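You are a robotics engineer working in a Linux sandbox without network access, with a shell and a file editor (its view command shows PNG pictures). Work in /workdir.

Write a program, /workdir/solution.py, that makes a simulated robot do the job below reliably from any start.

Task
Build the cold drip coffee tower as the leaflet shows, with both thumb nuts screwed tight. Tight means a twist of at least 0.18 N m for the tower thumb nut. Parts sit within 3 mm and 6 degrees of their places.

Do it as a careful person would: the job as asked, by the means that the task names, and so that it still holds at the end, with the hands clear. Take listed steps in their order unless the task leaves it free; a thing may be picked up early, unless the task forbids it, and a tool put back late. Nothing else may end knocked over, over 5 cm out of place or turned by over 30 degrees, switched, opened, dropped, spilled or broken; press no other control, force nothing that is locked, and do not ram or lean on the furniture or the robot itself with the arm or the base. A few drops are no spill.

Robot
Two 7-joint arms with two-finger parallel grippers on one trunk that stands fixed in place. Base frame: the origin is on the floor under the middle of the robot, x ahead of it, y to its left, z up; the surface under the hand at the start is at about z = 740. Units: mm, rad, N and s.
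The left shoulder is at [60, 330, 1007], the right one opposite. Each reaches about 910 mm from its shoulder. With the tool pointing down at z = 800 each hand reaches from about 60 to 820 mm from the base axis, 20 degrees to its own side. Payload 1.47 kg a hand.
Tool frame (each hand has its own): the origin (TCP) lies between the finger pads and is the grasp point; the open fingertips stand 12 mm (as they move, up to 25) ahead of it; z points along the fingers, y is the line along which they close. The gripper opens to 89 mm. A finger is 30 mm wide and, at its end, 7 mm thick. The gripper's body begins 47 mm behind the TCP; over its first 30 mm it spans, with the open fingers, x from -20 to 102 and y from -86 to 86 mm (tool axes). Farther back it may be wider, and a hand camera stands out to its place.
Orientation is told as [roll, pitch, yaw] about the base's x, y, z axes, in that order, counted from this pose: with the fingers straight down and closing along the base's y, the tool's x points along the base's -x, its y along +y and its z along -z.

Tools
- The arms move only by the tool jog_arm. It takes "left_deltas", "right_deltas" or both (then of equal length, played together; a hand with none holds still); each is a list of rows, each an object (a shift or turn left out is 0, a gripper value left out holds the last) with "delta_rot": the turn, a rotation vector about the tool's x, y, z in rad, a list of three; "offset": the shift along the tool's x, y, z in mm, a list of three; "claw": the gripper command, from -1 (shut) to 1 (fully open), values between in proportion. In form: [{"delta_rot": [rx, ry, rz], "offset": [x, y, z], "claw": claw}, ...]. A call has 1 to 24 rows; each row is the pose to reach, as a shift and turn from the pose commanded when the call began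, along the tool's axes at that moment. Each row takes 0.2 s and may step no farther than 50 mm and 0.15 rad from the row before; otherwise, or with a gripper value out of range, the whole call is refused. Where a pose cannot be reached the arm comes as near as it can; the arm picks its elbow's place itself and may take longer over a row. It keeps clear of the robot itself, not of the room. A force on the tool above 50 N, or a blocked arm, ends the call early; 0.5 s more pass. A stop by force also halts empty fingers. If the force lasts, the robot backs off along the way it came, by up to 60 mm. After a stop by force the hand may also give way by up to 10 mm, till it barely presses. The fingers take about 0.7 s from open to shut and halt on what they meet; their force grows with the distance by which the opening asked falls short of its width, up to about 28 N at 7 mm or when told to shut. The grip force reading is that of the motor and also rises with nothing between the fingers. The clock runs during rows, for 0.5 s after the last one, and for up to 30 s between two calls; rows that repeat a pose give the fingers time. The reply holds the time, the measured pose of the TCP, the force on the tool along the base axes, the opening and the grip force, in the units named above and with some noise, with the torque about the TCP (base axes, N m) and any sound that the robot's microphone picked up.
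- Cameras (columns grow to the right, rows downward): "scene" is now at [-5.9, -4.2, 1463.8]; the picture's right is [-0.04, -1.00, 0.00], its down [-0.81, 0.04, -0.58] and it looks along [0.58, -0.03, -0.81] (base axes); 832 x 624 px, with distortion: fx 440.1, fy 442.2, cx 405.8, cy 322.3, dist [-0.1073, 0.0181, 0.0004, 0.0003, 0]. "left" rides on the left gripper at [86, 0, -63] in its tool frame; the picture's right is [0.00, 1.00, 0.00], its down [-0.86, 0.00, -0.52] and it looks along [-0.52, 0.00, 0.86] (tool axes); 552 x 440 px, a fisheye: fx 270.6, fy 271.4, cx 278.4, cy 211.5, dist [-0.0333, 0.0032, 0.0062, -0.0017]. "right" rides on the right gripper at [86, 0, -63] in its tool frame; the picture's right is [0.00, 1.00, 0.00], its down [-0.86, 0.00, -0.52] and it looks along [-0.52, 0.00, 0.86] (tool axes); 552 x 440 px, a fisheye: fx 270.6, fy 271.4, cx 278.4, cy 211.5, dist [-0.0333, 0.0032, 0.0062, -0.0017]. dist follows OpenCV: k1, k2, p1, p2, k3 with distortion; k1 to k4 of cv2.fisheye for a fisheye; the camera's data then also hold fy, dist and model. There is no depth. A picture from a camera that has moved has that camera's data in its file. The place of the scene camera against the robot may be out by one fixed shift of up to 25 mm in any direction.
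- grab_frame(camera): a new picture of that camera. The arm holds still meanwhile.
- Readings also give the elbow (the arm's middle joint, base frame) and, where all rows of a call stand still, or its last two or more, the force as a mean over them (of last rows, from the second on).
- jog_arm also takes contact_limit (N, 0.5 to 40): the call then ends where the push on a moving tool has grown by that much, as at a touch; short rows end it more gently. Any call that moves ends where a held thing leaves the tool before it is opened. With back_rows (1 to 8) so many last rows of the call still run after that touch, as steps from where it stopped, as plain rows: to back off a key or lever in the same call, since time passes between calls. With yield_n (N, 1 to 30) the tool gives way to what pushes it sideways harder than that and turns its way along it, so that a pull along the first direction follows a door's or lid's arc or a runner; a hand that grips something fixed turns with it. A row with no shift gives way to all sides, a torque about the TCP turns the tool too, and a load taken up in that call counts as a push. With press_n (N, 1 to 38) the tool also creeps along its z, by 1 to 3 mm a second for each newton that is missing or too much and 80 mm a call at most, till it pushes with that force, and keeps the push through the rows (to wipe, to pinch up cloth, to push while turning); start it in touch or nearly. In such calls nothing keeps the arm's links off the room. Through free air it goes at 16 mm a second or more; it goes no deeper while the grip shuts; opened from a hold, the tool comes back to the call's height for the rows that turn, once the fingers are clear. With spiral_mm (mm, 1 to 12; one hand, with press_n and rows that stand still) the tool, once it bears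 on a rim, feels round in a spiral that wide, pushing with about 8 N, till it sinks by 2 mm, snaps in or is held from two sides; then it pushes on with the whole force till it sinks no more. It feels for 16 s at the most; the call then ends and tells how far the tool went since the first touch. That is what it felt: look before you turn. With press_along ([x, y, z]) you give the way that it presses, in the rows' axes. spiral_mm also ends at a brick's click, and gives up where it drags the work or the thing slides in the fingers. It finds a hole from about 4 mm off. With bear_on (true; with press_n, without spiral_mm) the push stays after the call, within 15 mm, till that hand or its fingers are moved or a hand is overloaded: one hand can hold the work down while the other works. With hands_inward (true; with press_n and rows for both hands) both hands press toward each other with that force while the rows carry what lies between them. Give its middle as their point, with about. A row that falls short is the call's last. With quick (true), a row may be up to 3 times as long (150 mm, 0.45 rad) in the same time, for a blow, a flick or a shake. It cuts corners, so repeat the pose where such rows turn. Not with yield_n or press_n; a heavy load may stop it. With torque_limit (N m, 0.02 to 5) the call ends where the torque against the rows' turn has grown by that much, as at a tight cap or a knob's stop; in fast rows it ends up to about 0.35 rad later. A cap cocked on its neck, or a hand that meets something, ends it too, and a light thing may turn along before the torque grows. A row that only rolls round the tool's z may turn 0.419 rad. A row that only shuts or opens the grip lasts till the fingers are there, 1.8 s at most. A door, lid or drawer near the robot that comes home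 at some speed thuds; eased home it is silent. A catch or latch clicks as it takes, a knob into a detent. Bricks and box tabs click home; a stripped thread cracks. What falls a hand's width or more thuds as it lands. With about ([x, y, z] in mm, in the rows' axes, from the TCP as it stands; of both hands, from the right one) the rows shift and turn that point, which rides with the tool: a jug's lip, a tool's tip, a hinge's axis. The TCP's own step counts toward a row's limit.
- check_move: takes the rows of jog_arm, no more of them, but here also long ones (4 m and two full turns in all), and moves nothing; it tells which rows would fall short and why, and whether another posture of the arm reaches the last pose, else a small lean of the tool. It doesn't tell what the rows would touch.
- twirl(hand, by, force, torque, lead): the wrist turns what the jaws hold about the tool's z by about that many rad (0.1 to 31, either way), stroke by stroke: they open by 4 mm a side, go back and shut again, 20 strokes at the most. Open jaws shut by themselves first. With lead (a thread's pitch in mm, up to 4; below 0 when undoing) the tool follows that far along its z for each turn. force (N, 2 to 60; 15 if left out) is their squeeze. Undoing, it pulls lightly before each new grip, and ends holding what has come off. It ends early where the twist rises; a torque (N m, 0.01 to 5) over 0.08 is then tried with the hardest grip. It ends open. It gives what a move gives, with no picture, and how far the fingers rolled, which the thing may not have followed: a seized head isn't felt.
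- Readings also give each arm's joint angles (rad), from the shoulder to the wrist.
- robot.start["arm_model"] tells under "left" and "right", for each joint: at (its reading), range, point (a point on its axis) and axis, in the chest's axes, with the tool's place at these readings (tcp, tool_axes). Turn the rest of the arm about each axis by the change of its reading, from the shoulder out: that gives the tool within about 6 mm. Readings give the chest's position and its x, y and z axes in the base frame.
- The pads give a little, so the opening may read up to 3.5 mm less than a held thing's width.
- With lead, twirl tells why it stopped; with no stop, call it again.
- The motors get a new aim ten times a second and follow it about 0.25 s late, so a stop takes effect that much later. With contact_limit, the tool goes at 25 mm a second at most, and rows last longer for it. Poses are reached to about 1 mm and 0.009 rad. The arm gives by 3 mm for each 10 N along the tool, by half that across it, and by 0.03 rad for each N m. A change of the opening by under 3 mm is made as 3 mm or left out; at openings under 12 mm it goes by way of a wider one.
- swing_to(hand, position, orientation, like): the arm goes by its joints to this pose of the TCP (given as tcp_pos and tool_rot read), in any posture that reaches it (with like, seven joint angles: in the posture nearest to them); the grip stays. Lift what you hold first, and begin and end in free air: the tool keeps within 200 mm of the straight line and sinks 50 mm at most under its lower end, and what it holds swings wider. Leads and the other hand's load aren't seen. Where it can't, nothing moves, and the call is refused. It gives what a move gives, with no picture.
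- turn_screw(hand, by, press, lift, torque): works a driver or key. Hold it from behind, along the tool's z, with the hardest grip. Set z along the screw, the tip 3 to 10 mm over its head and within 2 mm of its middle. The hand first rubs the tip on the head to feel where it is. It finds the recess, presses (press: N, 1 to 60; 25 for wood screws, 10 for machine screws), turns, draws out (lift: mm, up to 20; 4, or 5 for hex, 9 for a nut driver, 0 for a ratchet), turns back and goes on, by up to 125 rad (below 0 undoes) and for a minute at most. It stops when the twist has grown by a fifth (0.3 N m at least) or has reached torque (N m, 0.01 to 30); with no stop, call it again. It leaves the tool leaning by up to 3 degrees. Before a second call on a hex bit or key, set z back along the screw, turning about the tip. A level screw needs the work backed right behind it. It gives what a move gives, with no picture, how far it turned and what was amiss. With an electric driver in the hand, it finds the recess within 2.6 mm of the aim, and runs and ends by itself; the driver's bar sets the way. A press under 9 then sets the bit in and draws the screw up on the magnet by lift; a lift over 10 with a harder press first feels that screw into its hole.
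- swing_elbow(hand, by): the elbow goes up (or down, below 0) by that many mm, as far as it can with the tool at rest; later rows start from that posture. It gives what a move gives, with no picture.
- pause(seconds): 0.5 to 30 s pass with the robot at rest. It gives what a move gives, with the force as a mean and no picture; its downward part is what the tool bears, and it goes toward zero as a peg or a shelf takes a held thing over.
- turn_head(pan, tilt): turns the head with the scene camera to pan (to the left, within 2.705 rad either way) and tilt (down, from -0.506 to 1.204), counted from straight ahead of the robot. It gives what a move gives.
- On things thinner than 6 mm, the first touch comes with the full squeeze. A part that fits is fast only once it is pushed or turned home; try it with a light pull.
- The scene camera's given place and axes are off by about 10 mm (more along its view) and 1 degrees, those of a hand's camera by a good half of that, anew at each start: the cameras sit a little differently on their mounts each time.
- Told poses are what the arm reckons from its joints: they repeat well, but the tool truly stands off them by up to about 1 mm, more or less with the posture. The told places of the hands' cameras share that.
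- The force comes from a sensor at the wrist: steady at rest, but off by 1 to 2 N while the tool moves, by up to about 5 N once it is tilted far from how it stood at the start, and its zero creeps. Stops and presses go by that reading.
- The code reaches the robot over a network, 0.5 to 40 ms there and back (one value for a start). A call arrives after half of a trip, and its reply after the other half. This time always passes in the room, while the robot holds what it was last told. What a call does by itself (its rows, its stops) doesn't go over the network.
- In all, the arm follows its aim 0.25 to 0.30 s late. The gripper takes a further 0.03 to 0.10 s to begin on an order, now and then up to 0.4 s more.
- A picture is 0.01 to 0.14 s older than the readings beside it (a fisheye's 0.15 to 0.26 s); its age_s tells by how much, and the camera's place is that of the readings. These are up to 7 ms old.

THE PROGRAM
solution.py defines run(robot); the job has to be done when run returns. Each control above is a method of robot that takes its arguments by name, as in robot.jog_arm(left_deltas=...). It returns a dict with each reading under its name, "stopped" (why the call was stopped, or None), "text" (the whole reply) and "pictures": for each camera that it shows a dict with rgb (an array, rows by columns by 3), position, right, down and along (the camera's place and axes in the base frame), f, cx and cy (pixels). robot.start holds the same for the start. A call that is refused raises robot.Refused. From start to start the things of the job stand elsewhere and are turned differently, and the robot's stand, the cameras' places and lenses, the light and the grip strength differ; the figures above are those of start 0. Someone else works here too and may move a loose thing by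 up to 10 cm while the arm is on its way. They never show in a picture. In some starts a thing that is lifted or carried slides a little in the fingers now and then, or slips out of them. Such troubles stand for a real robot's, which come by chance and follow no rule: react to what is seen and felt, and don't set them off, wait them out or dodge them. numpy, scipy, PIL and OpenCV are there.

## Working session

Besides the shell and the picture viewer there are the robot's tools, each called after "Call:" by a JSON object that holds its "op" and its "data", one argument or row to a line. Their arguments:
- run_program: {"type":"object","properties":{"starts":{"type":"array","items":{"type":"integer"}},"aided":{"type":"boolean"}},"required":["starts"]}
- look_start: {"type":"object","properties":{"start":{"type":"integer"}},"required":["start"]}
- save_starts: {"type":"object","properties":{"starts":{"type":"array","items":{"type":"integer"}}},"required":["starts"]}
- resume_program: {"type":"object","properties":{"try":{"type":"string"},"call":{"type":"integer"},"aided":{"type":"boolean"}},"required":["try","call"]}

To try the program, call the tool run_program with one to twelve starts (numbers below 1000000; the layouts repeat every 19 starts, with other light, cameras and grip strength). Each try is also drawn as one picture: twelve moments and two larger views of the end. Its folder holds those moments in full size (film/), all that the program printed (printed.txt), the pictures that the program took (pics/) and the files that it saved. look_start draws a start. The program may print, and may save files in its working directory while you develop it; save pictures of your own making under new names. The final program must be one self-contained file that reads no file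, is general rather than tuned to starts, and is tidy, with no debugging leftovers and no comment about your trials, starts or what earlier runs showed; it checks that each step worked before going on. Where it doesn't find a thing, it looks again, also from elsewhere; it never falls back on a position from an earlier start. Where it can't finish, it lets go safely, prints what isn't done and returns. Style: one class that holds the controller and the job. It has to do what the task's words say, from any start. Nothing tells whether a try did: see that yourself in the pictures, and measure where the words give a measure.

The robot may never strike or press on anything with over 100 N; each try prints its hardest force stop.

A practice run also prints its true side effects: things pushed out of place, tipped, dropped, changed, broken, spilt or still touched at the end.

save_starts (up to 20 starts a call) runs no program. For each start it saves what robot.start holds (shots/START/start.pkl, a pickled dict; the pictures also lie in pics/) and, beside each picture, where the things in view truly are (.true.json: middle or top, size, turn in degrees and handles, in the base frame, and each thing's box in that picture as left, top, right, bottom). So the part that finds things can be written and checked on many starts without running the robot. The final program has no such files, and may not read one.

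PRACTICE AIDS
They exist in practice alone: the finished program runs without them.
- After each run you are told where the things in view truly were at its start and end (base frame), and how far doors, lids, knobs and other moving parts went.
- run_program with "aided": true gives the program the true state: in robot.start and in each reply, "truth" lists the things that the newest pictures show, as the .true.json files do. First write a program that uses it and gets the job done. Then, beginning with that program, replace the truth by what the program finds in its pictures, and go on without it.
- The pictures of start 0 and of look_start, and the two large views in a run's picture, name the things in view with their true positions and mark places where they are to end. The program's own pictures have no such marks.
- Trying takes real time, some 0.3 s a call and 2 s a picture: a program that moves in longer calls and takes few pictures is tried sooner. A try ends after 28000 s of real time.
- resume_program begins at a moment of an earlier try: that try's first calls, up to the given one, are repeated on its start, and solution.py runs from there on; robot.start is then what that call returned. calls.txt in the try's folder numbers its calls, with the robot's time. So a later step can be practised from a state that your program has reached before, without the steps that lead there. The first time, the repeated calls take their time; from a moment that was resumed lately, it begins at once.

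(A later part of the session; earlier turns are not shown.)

View /tmp/m.png

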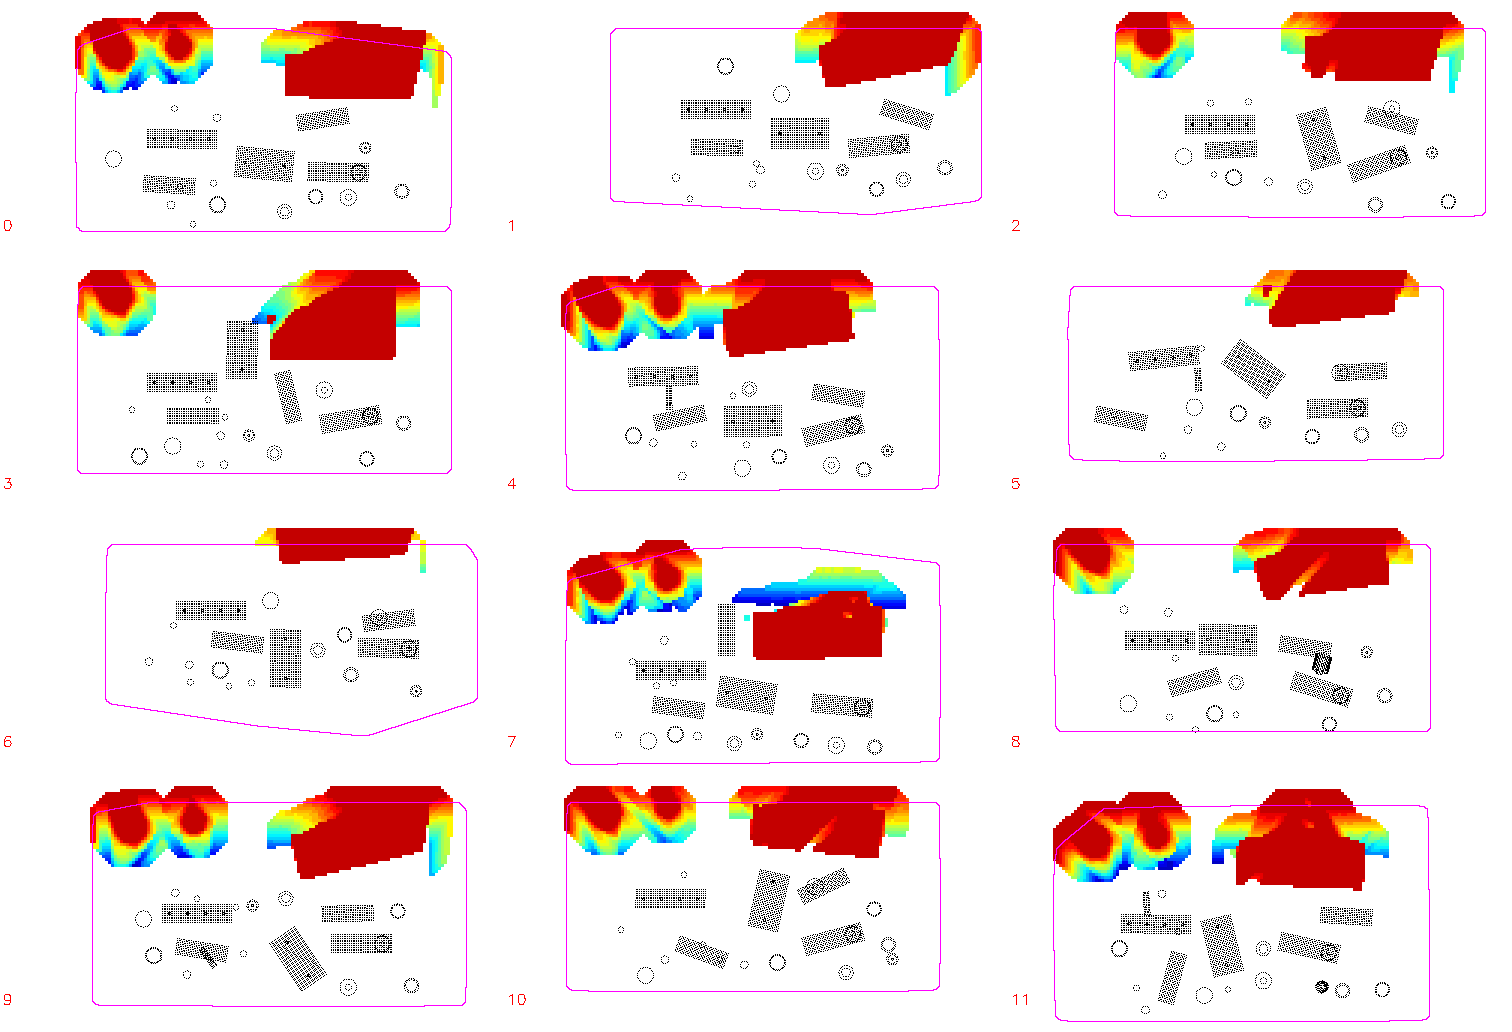

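```bash
cd /workdir; ls; wc -l src/*
```

```text
cam0.py
dev.py
dump.py
e1.py
e2.py
e3.py
e4.py
e5.py
kin.py
lib0.py
mont.py
pics
runs
shots
solution.py
src
start0
t1.py
t10.py
t11.py
t12.py
t13.py
t14.py
t15.py
t16.py
t17.py
t18.py
t2.py
t3.py
t4.py
t5.py
t6.py
t7.py
t8.py
t9.py
vis0.py
  121 src/00_head.py
  126 src/10_geom.py
  172 src/20_camera.py
   63 src/30_fit.py
  197 src/35_find.py
  222 src/40_arm.py
  901 total
```

```bash
cd /workdir; cat src/00_head.py src/10_geom.py
```

```text
"""Builds the cold drip coffee tower in the order of its leaflet.

The hand cameras are calibrated on a survey of the table. Every part is then found by its colour
and outline, gripped in a way that suits both its spot and its seat, measured in the hand, and
lowered into the seat under a force limit. Units: mm, rad, N.
"""
import itertools
from types import SimpleNamespace as Record

import cv2
import numpy as np
from scipy import ndimage
from scipy.optimize import least_squares
from scipy.spatial import ConvexHull
from scipy.spatial.transform import Rotation

UP = np.array([0.0, 0.0, 1.0])
SIDE = {"left": 1, "right": -1}
TOOL_DOWN = np.diag([-1.0, 1.0, -1.0])
CAMERA_PLACE = np.array([86.1, 0.0, -62.7])
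CAMERA_AXES = Rotation.from_matrix([[0, 1, 0], [-0.8553, 0, -0.5182], [-0.5182, 0, 0.8553]]).as_matrix()
AREA = np.array([[200.0, -760.0], [960.0, 700.0]])
VOXEL, LAYERS = 4.0, 26
CLUTTER_LOW, CLUTTER_STEP = np.array([460.0, -840.0, 20.0]), 10.0
ROD_X, ROD_TOP, SLAB = 66.0, 204.0, 22.0


def cylinder(radius, z0, z1, x=0.0):
    """A solid as centre, half sizes and a flag for being round."""
    return [x, 0.0, (z0 + z1) / 2, radius, radius, (z1 - z0) / 2, 1.0]


def box(x0, x1, y0, y1, z0, z1):
    return [(x0 + x1) / 2, (y0 + y1) / 2, (z0 + z1) / 2, abs(x1 - x0) / 2, abs(y1 - y0) / 2, abs(z1 - z0) / 2, 0.0]


def shape(colour, count, solids, holes=(), rests=(), band=None, plug=0.0):
    """A kind of thing, with its origin under its middle.

    holes: rims as (x, z, radius). rests: tilts in degrees, besides upright, at which it can lie.
    band: radius and heights of the wall that the fingers take. plug: how deep it enters its seat.
    """
    solids = np.array(solids)
    return Record(colour=colour, count=count, solids=solids, holes=holes, rests=rests, band=band, plug=plug,
                  height=(solids[:, 2] + solids[:, 5]).max(), radius=np.hypot(solids[:, 3], solids[:, 4] * (1 - solids[:, 6])).max())


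SHAPES = {
    "base": shape("slate", 1, [box(-95, 95, -50, 50, 0, SLAB)] + [cylinder(3.9, SLAB, ROD_TOP, x) for x in (-ROD_X, ROD_X)],
                  [(0, SLAB, 28)]),
    "plate": shape("red", 2, [box(-85, 85, -26, 26, 0, 10)], [(-ROD_X, 10, 4.7), (0, 10, 15.5), (ROD_X, 10, 4.7)], band=(26, 0, 10)),
    "block": shape("table", 1, [box(-100, 100, -30, 30, 0, 22)], [(-65, 22, 6), (0, 22, 10.5)]),
    "rack": shape("table", 1, [box(-115, 115, -30, 30, 0, 12)] + [cylinder(4, 12, 32, x) for x in (-90, -30, 30, 90)]),
    "flask": shape("blue", 1, [cylinder(10, 0, 12), cylinder(27, 12, 62)], [(0, 62, 25)], (35, 72, 90, 180), (27, 12, 62), 12),
    "funnel": shape("white", 1, [cylinder(24, 0, 6), cylinder(27, 6, 15)], [], (), (27, 6, 15), 6),
    "spreader": shape("black", 1, [cylinder(19, 0, 6), cylinder(24, 6, 16)], [], (), (24, 6, 16), 6),
    "basket": shape("steel", 1, [cylinder(21, 0, 27), cylinder(24, 27, 37)], [(0, 37, 20)], (83, 180), (24, 27, 37), 27),
    "beaker": shape("glass", 1, [cylinder(27, 0, 55)], [(0, 55, 25)], (90,), (27, 0, 55), 6),
    "nozzle": shape("brass", 1, [cylinder(3.3, 0, 9), cylinder(14.5, 9, 18), cylinder(19, 18, 33)], [(0, 33, 11)],
                    (40, 64, 90, 180), (19, 18, 33), 18),
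    "nut": shape("brass", 2, [cylinder(12.8, 0, 14)], [(0, 14, 4.6)], (90,), (13, 0, 14)),
    "cup": shape("amber", 1, [cylinder(14.5, 0, 8), cylinder(24, 8, 42)], [(0, 42, 22)], (40, 90, 180), (24, 8, 42), 8),
    "lid": shape("red", 1, [cylinder(24, 0, 6), cylinder(27, 6, 12.5), cylinder(8, 12.5, 27)], [], (), (8, 12.5, 27), 6),
    "post": shape("red", 4, [cylinder(9.8, 0, 75)], [(0, 0, 4.6), (0, 75, 4.6)], (90,), (10, 0, 75)),
}
REVERSIBLE = ("plate", "post", "nut")

# Colours as (log red/green, log green/blue, log green) less those of the table top.
# Each entry is a stretch from one such colour to another, and the spread around it.
COLOURS = {
    "table": [((-0.02, -0.10, 0.12), (0.07, 0.17, -0.55), (0.018, 0.035, 0.10))],
    "red": [((0.13, -0.21, -0.45), (0.45, -0.03, -1.00), (0.05, 0.06, 0.20)),
            ((0.30, 0.15, -0.80), (0.54, 0.17, -1.55), (0.07, 0.08, 0.22))],
    "brass": [((0.02, 0.58, 0.05), (0.30, 1.30, -0.90), (0.07, 0.17, 0.28))],
    "amber": [((0.09, 0.11, -0.13), (0.27, 0.46, -0.46), (0.025, 0.06, 0.08)),
              ((0.02, -0.12, 0.03), (0.09, 0.10, -0.13), (0.015, 0.04, 0.07))],
    "blue": [((-0.24, -0.35, -0.05), (-0.48, -0.58, -0.50), (0.06, 0.08, 0.16))],
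    "glass": [((-0.08, -0.11, 0.02), (-0.19, -0.20, -0.10), (0.017, 0.04, 0.08))],
    "white": [((-0.11, -0.21, 0.17), (-0.125, -0.26, 0.34), (0.015, 0.03, 0.07))],
    "steel": [((-0.13, -0.27, 0.10), (-0.12, -0.23, -0.60), (0.02, 0.04, 0.10))],
    "slate": [((-0.17, -0.32, -0.40), (-0.16, -0.28, -0.70), (0.017, 0.035, 0.10))],
    "black": [((-0.15, -0.30, -0.80), (-0.14, -0.28, -1.25), (0.022, 0.04, 0.12))],
}
# From log red, green and blue to brightness and two hues, weighted so that shading counts less than colour.
CONTRAST = np.float32([[40, 270, 135], [40, -270, 135], [40, 0, -270]])
COLOUR_INDEX = {name: i for i, name in enumerate(COLOURS)}


# The steps of the leaflet after the base: part, height of its foot above the table, and places along the base.
STEPS = (("beaker", 16, (0,)), ("funnel", 65, (0,)), ("post", 22, (-ROD_X, ROD_X)), ("plate", 97, (0,)),
         ("cup", 99, (0,)), ("basket", 114, (0,)), ("spreader", 145, (0,)), ("post", 107, (-ROD_X, ROD_X)),
         ("plate", 182, (0,)), ("nut", 192, (-ROD_X, ROD_X)), ("nozzle", 174, (0,)), ("flask", 195, (0,)), ("lid", 251, (0,)))
ON_RODS = ("post", "plate", "nut")
THREAD_PITCH, THREAD_LENGTH, NUT_TORQUE = 1.25, 7.0, 0.25

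# Poses of the tool are x, y, z, yaw, tilt and roll. These are the left hand's, with z above the table.
PARK = (300, 400, 360, np.pi, 0, 0)
SURVEY = [(x, y, 320, np.pi + yaw, tilt, 0) for x, y, yaw, tilt in (
    (360, 470, 0, -0.25), (590, 470, 0, -0.45), (480, 300, 1.5, 0), (620, 150, 0, -0.45),
    (470, 200, -1.5, -0.1), (450, 300, -2.7, -0.1), (450, 250, -1.2, -0.5), (360, 120, 0, -0.25))]
FULLY_OPEN, LONGEST_STRETCH = 89.0, 640.0


class Trouble(Exception):
    """A step did not work out as planned."""


class ColdDripTower:
    """The controller and the job."""

    def __init__(self, robot):
        self.robot = robot
        self.reading = robot.start
        self.arms = {hand: self.arm_model(robot.start["arm_model"][hand], robot.start["chest position"]) for hand in SIDE}
        self.mount = {hand: np.zeros(6) for hand in SIDE}
        self.table = 740.0
        self.top = self.clutter = self.load = None
        self.features = np.zeros((0, 3))
        self.things = []
        self.stencils, self.skins = {}, {}

    # ------------------------------------------------------------------ solids

    @staticmethod
    def turn(vector):
        return Rotation.from_rotvec(vector).as_matrix()

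    @staticmethod
    def thing(kind, p, R):
        return Record(kind=kind, solids=SHAPES[kind].solids, p=np.array(p, float), R=np.array(R, float), seated=False)

    @staticmethod
    def middle(thing):
        return thing.p + thing.R[:, 2] * SHAPES[thing.kind].height / 2

    @staticmethod
    def fingertip(opening):
        """How far the fingertips stand ahead of the TCP."""
        return np.sqrt(55 ** 2 - (opening / 2 - 8.1) ** 2) - 29.2

    @classmethod
    def gripper(cls, opening):
        """The hand as boxes in the tool frame."""
        tip, gap = cls.fingertip(opening), opening / 2
        solids = [box(-24, 33, -53, 53, -80, -47), box(-34, 37, -52, 52, -150, -80), box(-40, 40, -42, 52, -200, -150),
                  box(-58, -34, -17, 17, -121, -83), box(75, 111, -14, 14, -99, -66)]
        solids += [box(x, x + 10, -7, 7, z - 18, z) for x, z in zip((37, 47, 57, 67), (-108, -102, -95, -89))]
        for s in (-1, 1):
            solids += [box(-15, 15, s * gap, s * (gap + 7), tip - 10, tip),
                       box(-15, 15, s * gap, s * (gap + 13), tip - 44, tip - 10),
                       box(-16, 16, s * min(gap, 16 + 0.3 * gap), s * (gap + 19), -47, tip - 43),
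                       box(-8, 8, s * (gap + 10), s * (gap + 32), tip - 70, tip - 54),
                       box(-8, 8, s * (gap + 10), s * (gap + 45), tip - 95, tip - 68)]
        return np.array(solids)

    @staticmethod
    def gather(bodies):
        """Centres, axes, half sizes and roundness of all solids of these bodies, in the base frame."""
        if not bodies:
            return np.zeros((0, 3)), np.zeros((0, 3, 3)), np.zeros((0, 3)), np.zeros(0, bool)
        solids = np.vstack([b.solids for b in bodies])
        return (np.vstack([b.solids[:, :3] @ b.R.T + b.p for b in bodies]),
                np.vstack([np.broadcast_to(b.R, (len(b.solids), 3, 3)) for b in bodies]), solids[:, 3:6], solids[:, 6] > 0)

    @classmethod
    def distance(cls, points, bodies, beyond=60.0):
        """Signed distance of points from the nearest of the bodies, capped at beyond."""
        flat = points.reshape(-1, 3)
        best = np.full(len(flat), beyond)
        low, high = flat.min(0), flat.max(0)
        for centre, axes, half, is_round in zip(*cls.gather(bodies)):
            extent = np.abs(axes) @ half + beyond
            if (centre + extent < low).any() or (centre - extent > high).any():
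                continue
            near = np.flatnonzero((np.abs(flat - centre) < extent).all(1))
            q = np.abs((flat[near] - centre) @ axes)
            q = np.c_[np.hypot(q[:, 0], q[:, 1]), q[:, 2]] - half[1:] if is_round else q - half
            best[near] = np.minimum(best[near], np.linalg.norm(np.maximum(q, 0), axis=1) + np.minimum(q.max(1), 0))
        return best.reshape(points.shape[:-1])

    @classmethod
    def hidden(cls, eye, points, bodies, grow):
        """Which points lie behind one of the bodies, each grown by that much, as seen from the eye."""
        centre, axes, half, is_round = cls.gather(bodies)
        if not len(points) or not len(centre):
            return np.zeros(len(points), bool)
        ray = points.mean(0) - eye
        along = np.clip((centre - eye) @ ray / (ray @ ray), 0, 1)
        spread = np.linalg.norm(points - points.mean(0), axis=1).max() + abs(grow)
        near = np.linalg.norm(eye + along[:, None] * ray - centre, axis=1) < np.linalg.norm(half, axis=1) + spread
        axes, half, is_round = axes[near], half[near, None] + grow, is_round[near, None]
        o = (eye - centre[near])[:, None] @ axes
        d = (points - eye) @ axes + 1e-9
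        first, second = (-half - o) / d, (half - o) / d
        enter, leave = np.minimum(first, second).max(2), np.maximum(first, second).min(2)
        a, b = (d[..., :2] ** 2).sum(2), (o * d)[..., :2].sum(2)
        root = np.sqrt(np.maximum(b * b - a * ((o[..., :2] ** 2).sum(2) - half[..., 0] ** 2), 0))
        enter = np.where(is_round, np.maximum(enter, (-b - root) / a), enter)
        leave = np.where(is_round, np.minimum(leave, (-b + root) / a), leave)
        return ((enter < leave) & (enter < 1) & (leave > 0)).any(0)

    @classmethod
    def skin(cls, solids, step):
        """Points about that far apart on the surfaces of solids."""
        points = []
        for *centre, hx, hy, hz, is_round in solids:
            x, y, z = (np.linspace(-h, h, int(np.ceil(2 * h / step)) + 1) for h in (hx, hy, hz))
            if is_round:
                angle = np.linspace(0, 2 * np.pi, max(8, int(2 * np.pi * hx / step)), endpoint=False)
                grid = np.array([(hx * np.cos(a), hx * np.sin(a), h) for a in angle for h in z])
            else:
                grid = np.array(list(itertools.product(x, y, z)))
                grid = grid[np.isclose(np.abs(grid), [hx, hy, hz]).any(1)]
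            points.append(grid + centre)
        points = np.vstack(points)
        return points[cls.distance(points, [Record(solids=solids, p=np.zeros(3), R=np.eye(3))]) > -1]

    @classmethod
    def outline(cls, thing, eye, step):
        """Points and tangents along those edges and flanks of a thing that it shows to the eye."""
        local = thing.R.T @ (eye - thing.p)
        lines, rims = [], list(SHAPES[thing.kind].holes)
        for *centre, hx, hy, hz, is_round in thing.solids:
            centre, half = np.array(centre), np.array([hx, hy, hz])
            if is_round:
                if hx > 4:
                    rims += [(centre[0], centre[2] + s * hz, hx) for s in (-1, 1)]
                x, y = local[:2] - centre[:2]
                if np.hypot(x, y) > 1.2 * hx:
                    for a in np.arctan2(y, x) + np.array([-1, 1]) * np.arccos(hx / np.hypot(x, y)):
                        lines.append((centre + [hx * np.cos(a), hx * np.sin(a), 0], UP, hz))
            else:
                for axis, s, t in itertools.product(range(3), (-1, 1), (-1, 1)):
                    lines.append((centre + half * np.roll([0, s, t], axis), np.eye(3)[axis], half[axis]))
        points, tangents = [], []
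        for centre, direction, half in lines:
            n = max(1, int(2 * half / step))
            points.append(centre + np.outer((np.arange(n) + 0.5) / n * 2 - 1, direction) * max(half - 1.5, 0))
            tangents.append(np.tile(direction, (n, 1)))
        for x, z, radius in rims:
            a = np.linspace(0, 2 * np.pi, max(12, int(2 * np.pi * radius / step)), endpoint=False)
            points.append(np.c_[x + radius * np.cos(a), radius * np.sin(a), np.full(len(a), z)])
            tangents.append(np.c_[-np.sin(a), np.cos(a), 0 * a])
        points, tangents = np.vstack(points) @ thing.R.T + thing.p, np.vstack(tangents) @ thing.R.T
        shown = ~cls.hidden(eye, points, [thing], -0.2)
        return points[shown], tangents[shown]
```

```bash
cd /workdir; cat src/20_camera.py src/30_fit.py
```

```text
    # ------------------------------------------------------------------ cameras

    def view(self, hand, picture, opening):
        """A hand camera's picture with all that is needed to measure in it."""
        told = Rotation.from_matrix([picture["right"], picture["down"], picture["along"]]).as_matrix()
        tool = told.T @ CAMERA_AXES
        fingers = Record(solids=self.gripper(opening)[[0] + list(range(9, 19))], R=tool,
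                         p=np.array(picture["position"]) - tool @ CAMERA_PLACE)
        view = Record(hand=hand, opening=opening, rgb=np.asarray(picture["rgb"], np.uint8), told=told, fingers=fingers,
                      told_eye=np.array(picture["position"], float), dist=picture["dist"], colours=None,
                      focal=np.array([picture["f"], picture["fy"]]), centre=np.array([picture["cx"], picture["cy"]]))
        view.smooth = cv2.GaussianBlur(view.rgb.astype(np.float32), (0, 0), 0.6)
        view.grain = self.edge_field(cv2.GaussianBlur(np.log(view.smooth + 30) @ CONTRAST, (0, 0), 0.7), 3.0)
        self.aim(view, self.mount[hand])
        return view

    def aim(self, view, mount):
        """Sets the camera's true place and axes: the told ones, corrected by how it sits on its mount."""
        view.eye = view.told_eye + view.told.T @ mount[3:]
        view.axes = self.turn(mount[:3]) @ view.told

    @staticmethod
    def lens(view, angle):
        k, a = view.dist, angle * angle
        return 1 + a * (k[0] + a * (k[1] + a * (k[2] + a * k[3])))

    def project(self, view, points):
        local = (points - view.eye.astype(points.dtype)) @ view.axes.T.astype(points.dtype)
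        radius = np.hypot(local[..., 0], local[..., 1]) + 1e-6
        angle = np.minimum(np.arctan2(radius, local[..., 2]), 1.4)
        return local[..., :2] * (angle * self.lens(view, angle) / radius)[..., None] * view.focal + view.centre

    def rays(self, view, pixels):
        """Unit directions through pixels, in the camera's axes."""
        flat = (pixels - view.centre) / view.focal
        angle = radius = np.linalg.norm(flat, axis=-1, keepdims=True) + 1e-9
        for _ in range(6):
            angle = radius / self.lens(view, angle)
        return np.concatenate([flat * np.sin(angle) / radius, np.cos(angle)], -1)

    @staticmethod
    def sample(image, pixels):
        """The image's values at pixels given as rows by columns by two; zero outside it."""
        pixels = pixels.astype(np.float32)
        if image.ndim == 2 or image.shape[2] <= 4:
            return cv2.remap(image, pixels, None, cv2.INTER_LINEAR)
        return np.dstack([cv2.remap(image[..., i:i + 4], pixels, None, cv2.INTER_LINEAR) for i in range(0, image.shape[2], 4)])

    @staticmethod
    def in_picture(view, pixels):
        size = np.array(view.rgb.shape[1::-1])
        return (pixels > 5).all(-1) & (pixels < size - 6).all(-1) & (np.linalg.norm(pixels - size / 2, axis=-1) < 0.485 * size[0])

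    def free_pixels(self, view):
        """One where the picture shows the room, zero where it shows the hand or nothing."""
        rows, columns = view.rgb.shape[:2]
        pixels = np.stack(np.meshgrid(np.arange(1.5, columns, 4), np.arange(1.5, rows, 4)), -1)
        far = view.eye + 400 * self.rays(view, pixels).reshape(-1, 3) @ view.axes
        free = self.in_picture(view, pixels) & ~self.hidden(view.eye, far, [view.fingers], 4.0).reshape(pixels.shape[:2])
        return cv2.resize(free.astype(np.float32), (columns, rows), interpolation=cv2.INTER_NEAREST)

    @staticmethod
    def edge_field(image, faint):
        """Edge direction as a doubled angle's cosine and sine, fading to zero on edges weaker than faint."""
        gx, gy = (cv2.Sobel(image, cv2.CV_32F, *order, scale=1 / 8) for order in ((1, 0), (0, 1)))
        xx, yy, xy = (gx * gx).sum(2), (gy * gy).sum(2), (gx * gy).sum(2)
        return np.dstack([xx - yy, 2 * xy]) / (xx + yy + faint ** 2)[..., None]

    def colours(self, view):
        """For each pixel the chance of each named colour, and a last channel for the pixel being usable."""
        if view.colours is None:
            log = np.log(view.smooth + 8)
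            tone = np.dstack([log[..., 0] - log[..., 1], log[..., 1] - log[..., 2], log[..., 1]])
            free = self.free_pixels(view)
            x, y = np.meshgrid(np.arange(320, 760, 4.0), np.arange(-560, 460, 4.0))
            pixels = self.project(view, np.dstack([x, y, np.full_like(x, self.table)]))
            top = self.sample(tone, pixels)[self.sample(free, pixels) > 0.99]
            warm = top[(top[:, 0] > 0.03) & (top[:, 0] < 0.3) & (top[:, 1] > 0.13) & (top[:, 1] < 0.6)]
            tone -= np.median(warm if len(warm) > 100 else tone[free > 0], axis=0)
            chances = np.zeros(tone.shape[:2] + (len(COLOURS),), np.float32)
            for i, stretches in enumerate(COLOURS.values()):
                for start, end, spread in np.float32(stretches):
                    span, offset = (end - start) / spread, (tone - start) / spread
                    offset -= np.clip(offset @ span / (span @ span), 0, 1)[..., None] * span
                    weight = 1 / (spread.prod() * (1 + np.linalg.norm(span) / 2.5))
                    chances[..., i] += weight * (1 + (offset ** 2).sum(2) / 8) ** -5.5
            chances *= (free / (chances.sum(2) + 0.3))[..., None]
            view.colours = np.dstack([chances, free])
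        return view.colours

    def normals(self, view, points, tangents):
        """The pixels of edge points and the unit normals of the edge there."""
        pixels = self.project(view, points)
        along = self.project(view, points + 0.1 * tangents) - pixels
        return pixels, along[:, ::-1] * [1, -1] / (np.linalg.norm(along, axis=1, keepdims=True) + 1e-9)

    def find_edges(self, image, pixels, normals, reach):
        """How far along its normal each pixel has an edge, and how much that edge is to be trusted."""
        steps = np.arange(-reach - 1, reach + 1.01, 0.5)
        line = pixels[:, None] + steps[:, None] * normals[:, None]
        beside = (normals[:, ::-1] * [1, -1])[:, None]
        profile = sum(self.sample(image, line + s * beside) for s in (-1, 0, 1)) / 3
        slope = np.linalg.norm(profile[:, 2:] - profile[:, :-2], axis=2)
        before, here, after, steps = slope[:, :-2], slope[:, 1:-1], slope[:, 2:], steps[2:-2]
        merit = ((here >= before) & (here > after)) * here / (here + 12) * np.exp(-0.5 * (steps / reach) ** 2)
        pick = np.arange(len(pixels)), merit.argmax(1)
        before, here, after = before[pick], here[pick], after[pick]
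        offset = steps[pick[1]] + np.clip(0.25 * (before - after) / np.minimum(before - 2 * here + after, -1e-6), -0.25, 0.25)
        return offset, (merit[pick] > 0) * here ** 2 / (here ** 2 + 6.0 ** 2)

    def calibrate(self, hand, views):
        """Finds how a camera sits on its mount from features that its views share and from the open fingertips."""
        sift, found = cv2.SIFT_create(1500, contrastThreshold=0.015), []
        for view in views:
            rows, columns = np.indices(view.rgb.shape[:2])
            mask = self.in_picture(view, np.dstack([columns, rows])) & ((rows < 225) | ((rows < 330) & (abs(columns - view.centre[0]) < 75)))
            keys, marks = sift.detectAndCompute(cv2.cvtColor(view.rgb, cv2.COLOR_RGB2GRAY), mask.astype(np.uint8))
            found.append((self.rays(view, np.array([key.pt for key in keys]) - 0.25), marks))
        pairs = [(i, j, found[i][0][a.queryIdx], found[j][0][a.trainIdx])
                 for i, j in itertools.combinations(range(len(views)), 2)
                 for a, b in cv2.BFMatcher().knnMatch(found[i][1], found[j][1], k=2) if a.distance < 0.75 * b.distance]
        first, second, ray_a, ray_b = map(np.array, zip(*pairs))
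        told_eyes, told = np.array([v.told_eye for v in views]), np.array([v.told for v in views])

        def mismatch(mount):
            eyes, axes = told_eyes + mount[3:] @ told, self.turn(mount[:3]) @ told
            a, b = (ray_a[:, None] @ axes[first])[:, 0], (ray_b[:, None] @ axes[second])[:, 0]
            between = eyes[second] - eyes[first]
            scale = np.sqrt((np.cross(a, between) ** 2 + np.cross(b, between) ** 2).sum(1))
            return np.r_[(np.cross(a, b) * between).sum(1) / scale * views[0].focal[0], mount[:3] / 0.03, mount[3:] / 15]

        def solve(errors, mount, scale):
            return least_squares(errors, mount, loss="cauchy", f_scale=scale, x_scale=[0.003] * 3 + [1] * 3).x

        mount = np.zeros(6)
        for scale in (4, 1.5, 0.5):
            mount = solve(mismatch, mount, scale)

        view = views[0]
        still = np.median([v.smooth for v in views], axis=0)
        points, tangents = self.fingertip_edges(view.opening)
        points, tangents = points @ view.fingers.R.T + view.fingers.p, tangents @ view.fingers.R.T
        for reach in (9, 4, 2):
            self.aim(view, mount)
            pixels, normals = self.normals(view, points, tangents)
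            offset, trust = self.find_edges(still, pixels, normals, reach)

            def with_fingers(trial):
                self.aim(view, trial)
                miss = trust * (((self.project(view, points) - pixels) * normals).sum(1) - offset)
                return np.r_[mismatch(trial), np.tile(miss / (reach / 2), 12)]

            mount = solve(with_fingers, mount, 0.5)
        self.mount[hand] = mount
        for view in views:
            self.aim(view, mount)
        eyes, axes = np.array([v.eye for v in views]), np.array([v.axes for v in views])
        a, b, between = (ray_a[:, None] @ axes[first])[:, 0], (ray_b[:, None] @ axes[second])[:, 0], eyes[second] - eyes[first]
        across = np.cross(a, b)
        depth = (np.cross(between, b) * across).sum(1) / ((across ** 2).sum(1) + 1e-9)
        self.features = np.vstack([self.features, (eyes[first] + a * depth[:, None])[np.abs(mismatch(mount)[:-6]) < 1.5]])

    @classmethod
    def fingertip_edges(cls, opening):
        """Points and tangents, in the tool frame, along the outer edge and the end of each finger."""
        tip, gap = cls.fingertip(opening), opening / 2
        edges = []
        for s in (-1, 1):
            edges += [((15, s * (gap + 7.6), tip - z), (0, 0, 1)) for z in np.linspace(2, 8, 7)]
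            edges += [((15, s * (gap + y), tip - 1.8), (0, 1, 0)) for y in np.linspace(3, 6, 7)]
        return np.array(edges).transpose(1, 0, 2)

    # ------------------------------------------------------------------ measuring things

    def seen_edges(self, view, things, others, step):
        """Those outline points of things that the picture should show, with their pixels and normals."""
        points, tangents = map(np.vstack, zip(*[self.outline(thing, view.eye, step) for thing in things]))
        keep = self.in_picture(view, self.project(view, points))
        keep[keep] = ~self.hidden(view.eye, points[keep], [view.fingers], 1.0)
        keep[keep] = ~self.hidden(view.eye, points[keep], list(others) + (things if len(things) > 1 else []), -0.3)
        return (points[keep], *self.normals(view, points[keep], tangents[keep]))

    def best_views(self, thing, views, count):
        """The views that show a thing largest and nearest their middle."""
        def worth(view):
            local = view.axes @ (self.middle(thing) - view.eye)
            pixel = self.project(view, self.middle(thing)[None])
            clear = self.in_picture(view, pixel)[0] and not self.hidden(view.eye, self.middle(thing)[None], [view.fingers], 0.0)[0]
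            return clear * (0.5 + local[2] / np.linalg.norm(local)) / np.linalg.norm(local)
        return [view for view in sorted(views, key=worth, reverse=True)[:count] if worth(view) > 0]

    def alignment(self, view, pixels, normals):
        """From one where the picture's edges at rows of pixels have these normals, to minus one where they run across."""
        x, y = normals.T
        return (self.sample(view.grain, pixels) * np.c_[x * x - y * y, 2 * x * y]).sum(2)

    def support(self, things, views, others=()):
        """How well edges in the pictures follow the outlines of things, from zero to one, and on how many points."""
        agreement = []
        for view in views:
            points, pixels, normals = self.seen_edges(view, things, others, 4.0)
            if len(points):
                offset, trust = self.find_edges(view.smooth, pixels, normals, 2)
                agreement.append(trust * np.exp(-offset ** 2 / 0.8) * (1 + self.alignment(view, pixels[None], normals)[0]) / 2)
        count = sum(map(len, agreement))
        return (np.concatenate(agreement).mean() if count else 0.0), count

    def fit(self, things, views, spread, reaches, others=(), frame=np.eye(3)):
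        """Moves things as one body until their outlines lie on edges of the pictures.

        spread: how far they are likely to be off, as a turn and a shift along the axes of frame.
        reaches: how many pixels away edges are looked for in each round.
        """
        total, stiffness = np.zeros(6), np.diag(1 / np.square(spread))
        for reach in reaches:
            pivot, slopes, offsets, trusts = self.middle(things[0]), [], [], []
            for view in views:
                points, pixels, normals = self.seen_edges(view, things, others, 3.0 if reach < 3 else 5.0)
                if len(points):
                    offset, trust = self.find_edges(view.smooth, pixels, normals, reach)
                    push = np.stack([((self.project(view, points + 0.1 * axis) - pixels) * normals).sum(1) / 0.1 for axis in frame.T], 1)
                    slopes.append(np.c_[np.cross((points - pivot) @ frame, push), push])
                    offsets.append(offset)
                    trusts.append(trust)
            if not slopes:
                return
            slopes, offsets, trusts, step = np.vstack(slopes), np.concatenate(offsets), np.concatenate(trusts), np.zeros(6)
            for scale in np.array([1.0, 0.5, 0.3, 0.3]) * reach:
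                weighted = slopes.T * trusts / (1 + ((offsets - slopes @ step) / scale) ** 2) / scale ** 2 / 4
                step = np.linalg.solve(weighted @ slopes + stiffness, weighted @ offsets - stiffness @ total)
            total += step
            turn = self.turn(frame @ step[:3])
            for thing in things:
                thing.p, thing.R = turn @ (thing.p - pivot) + pivot + frame @ step[3:], turn @ thing.R
```

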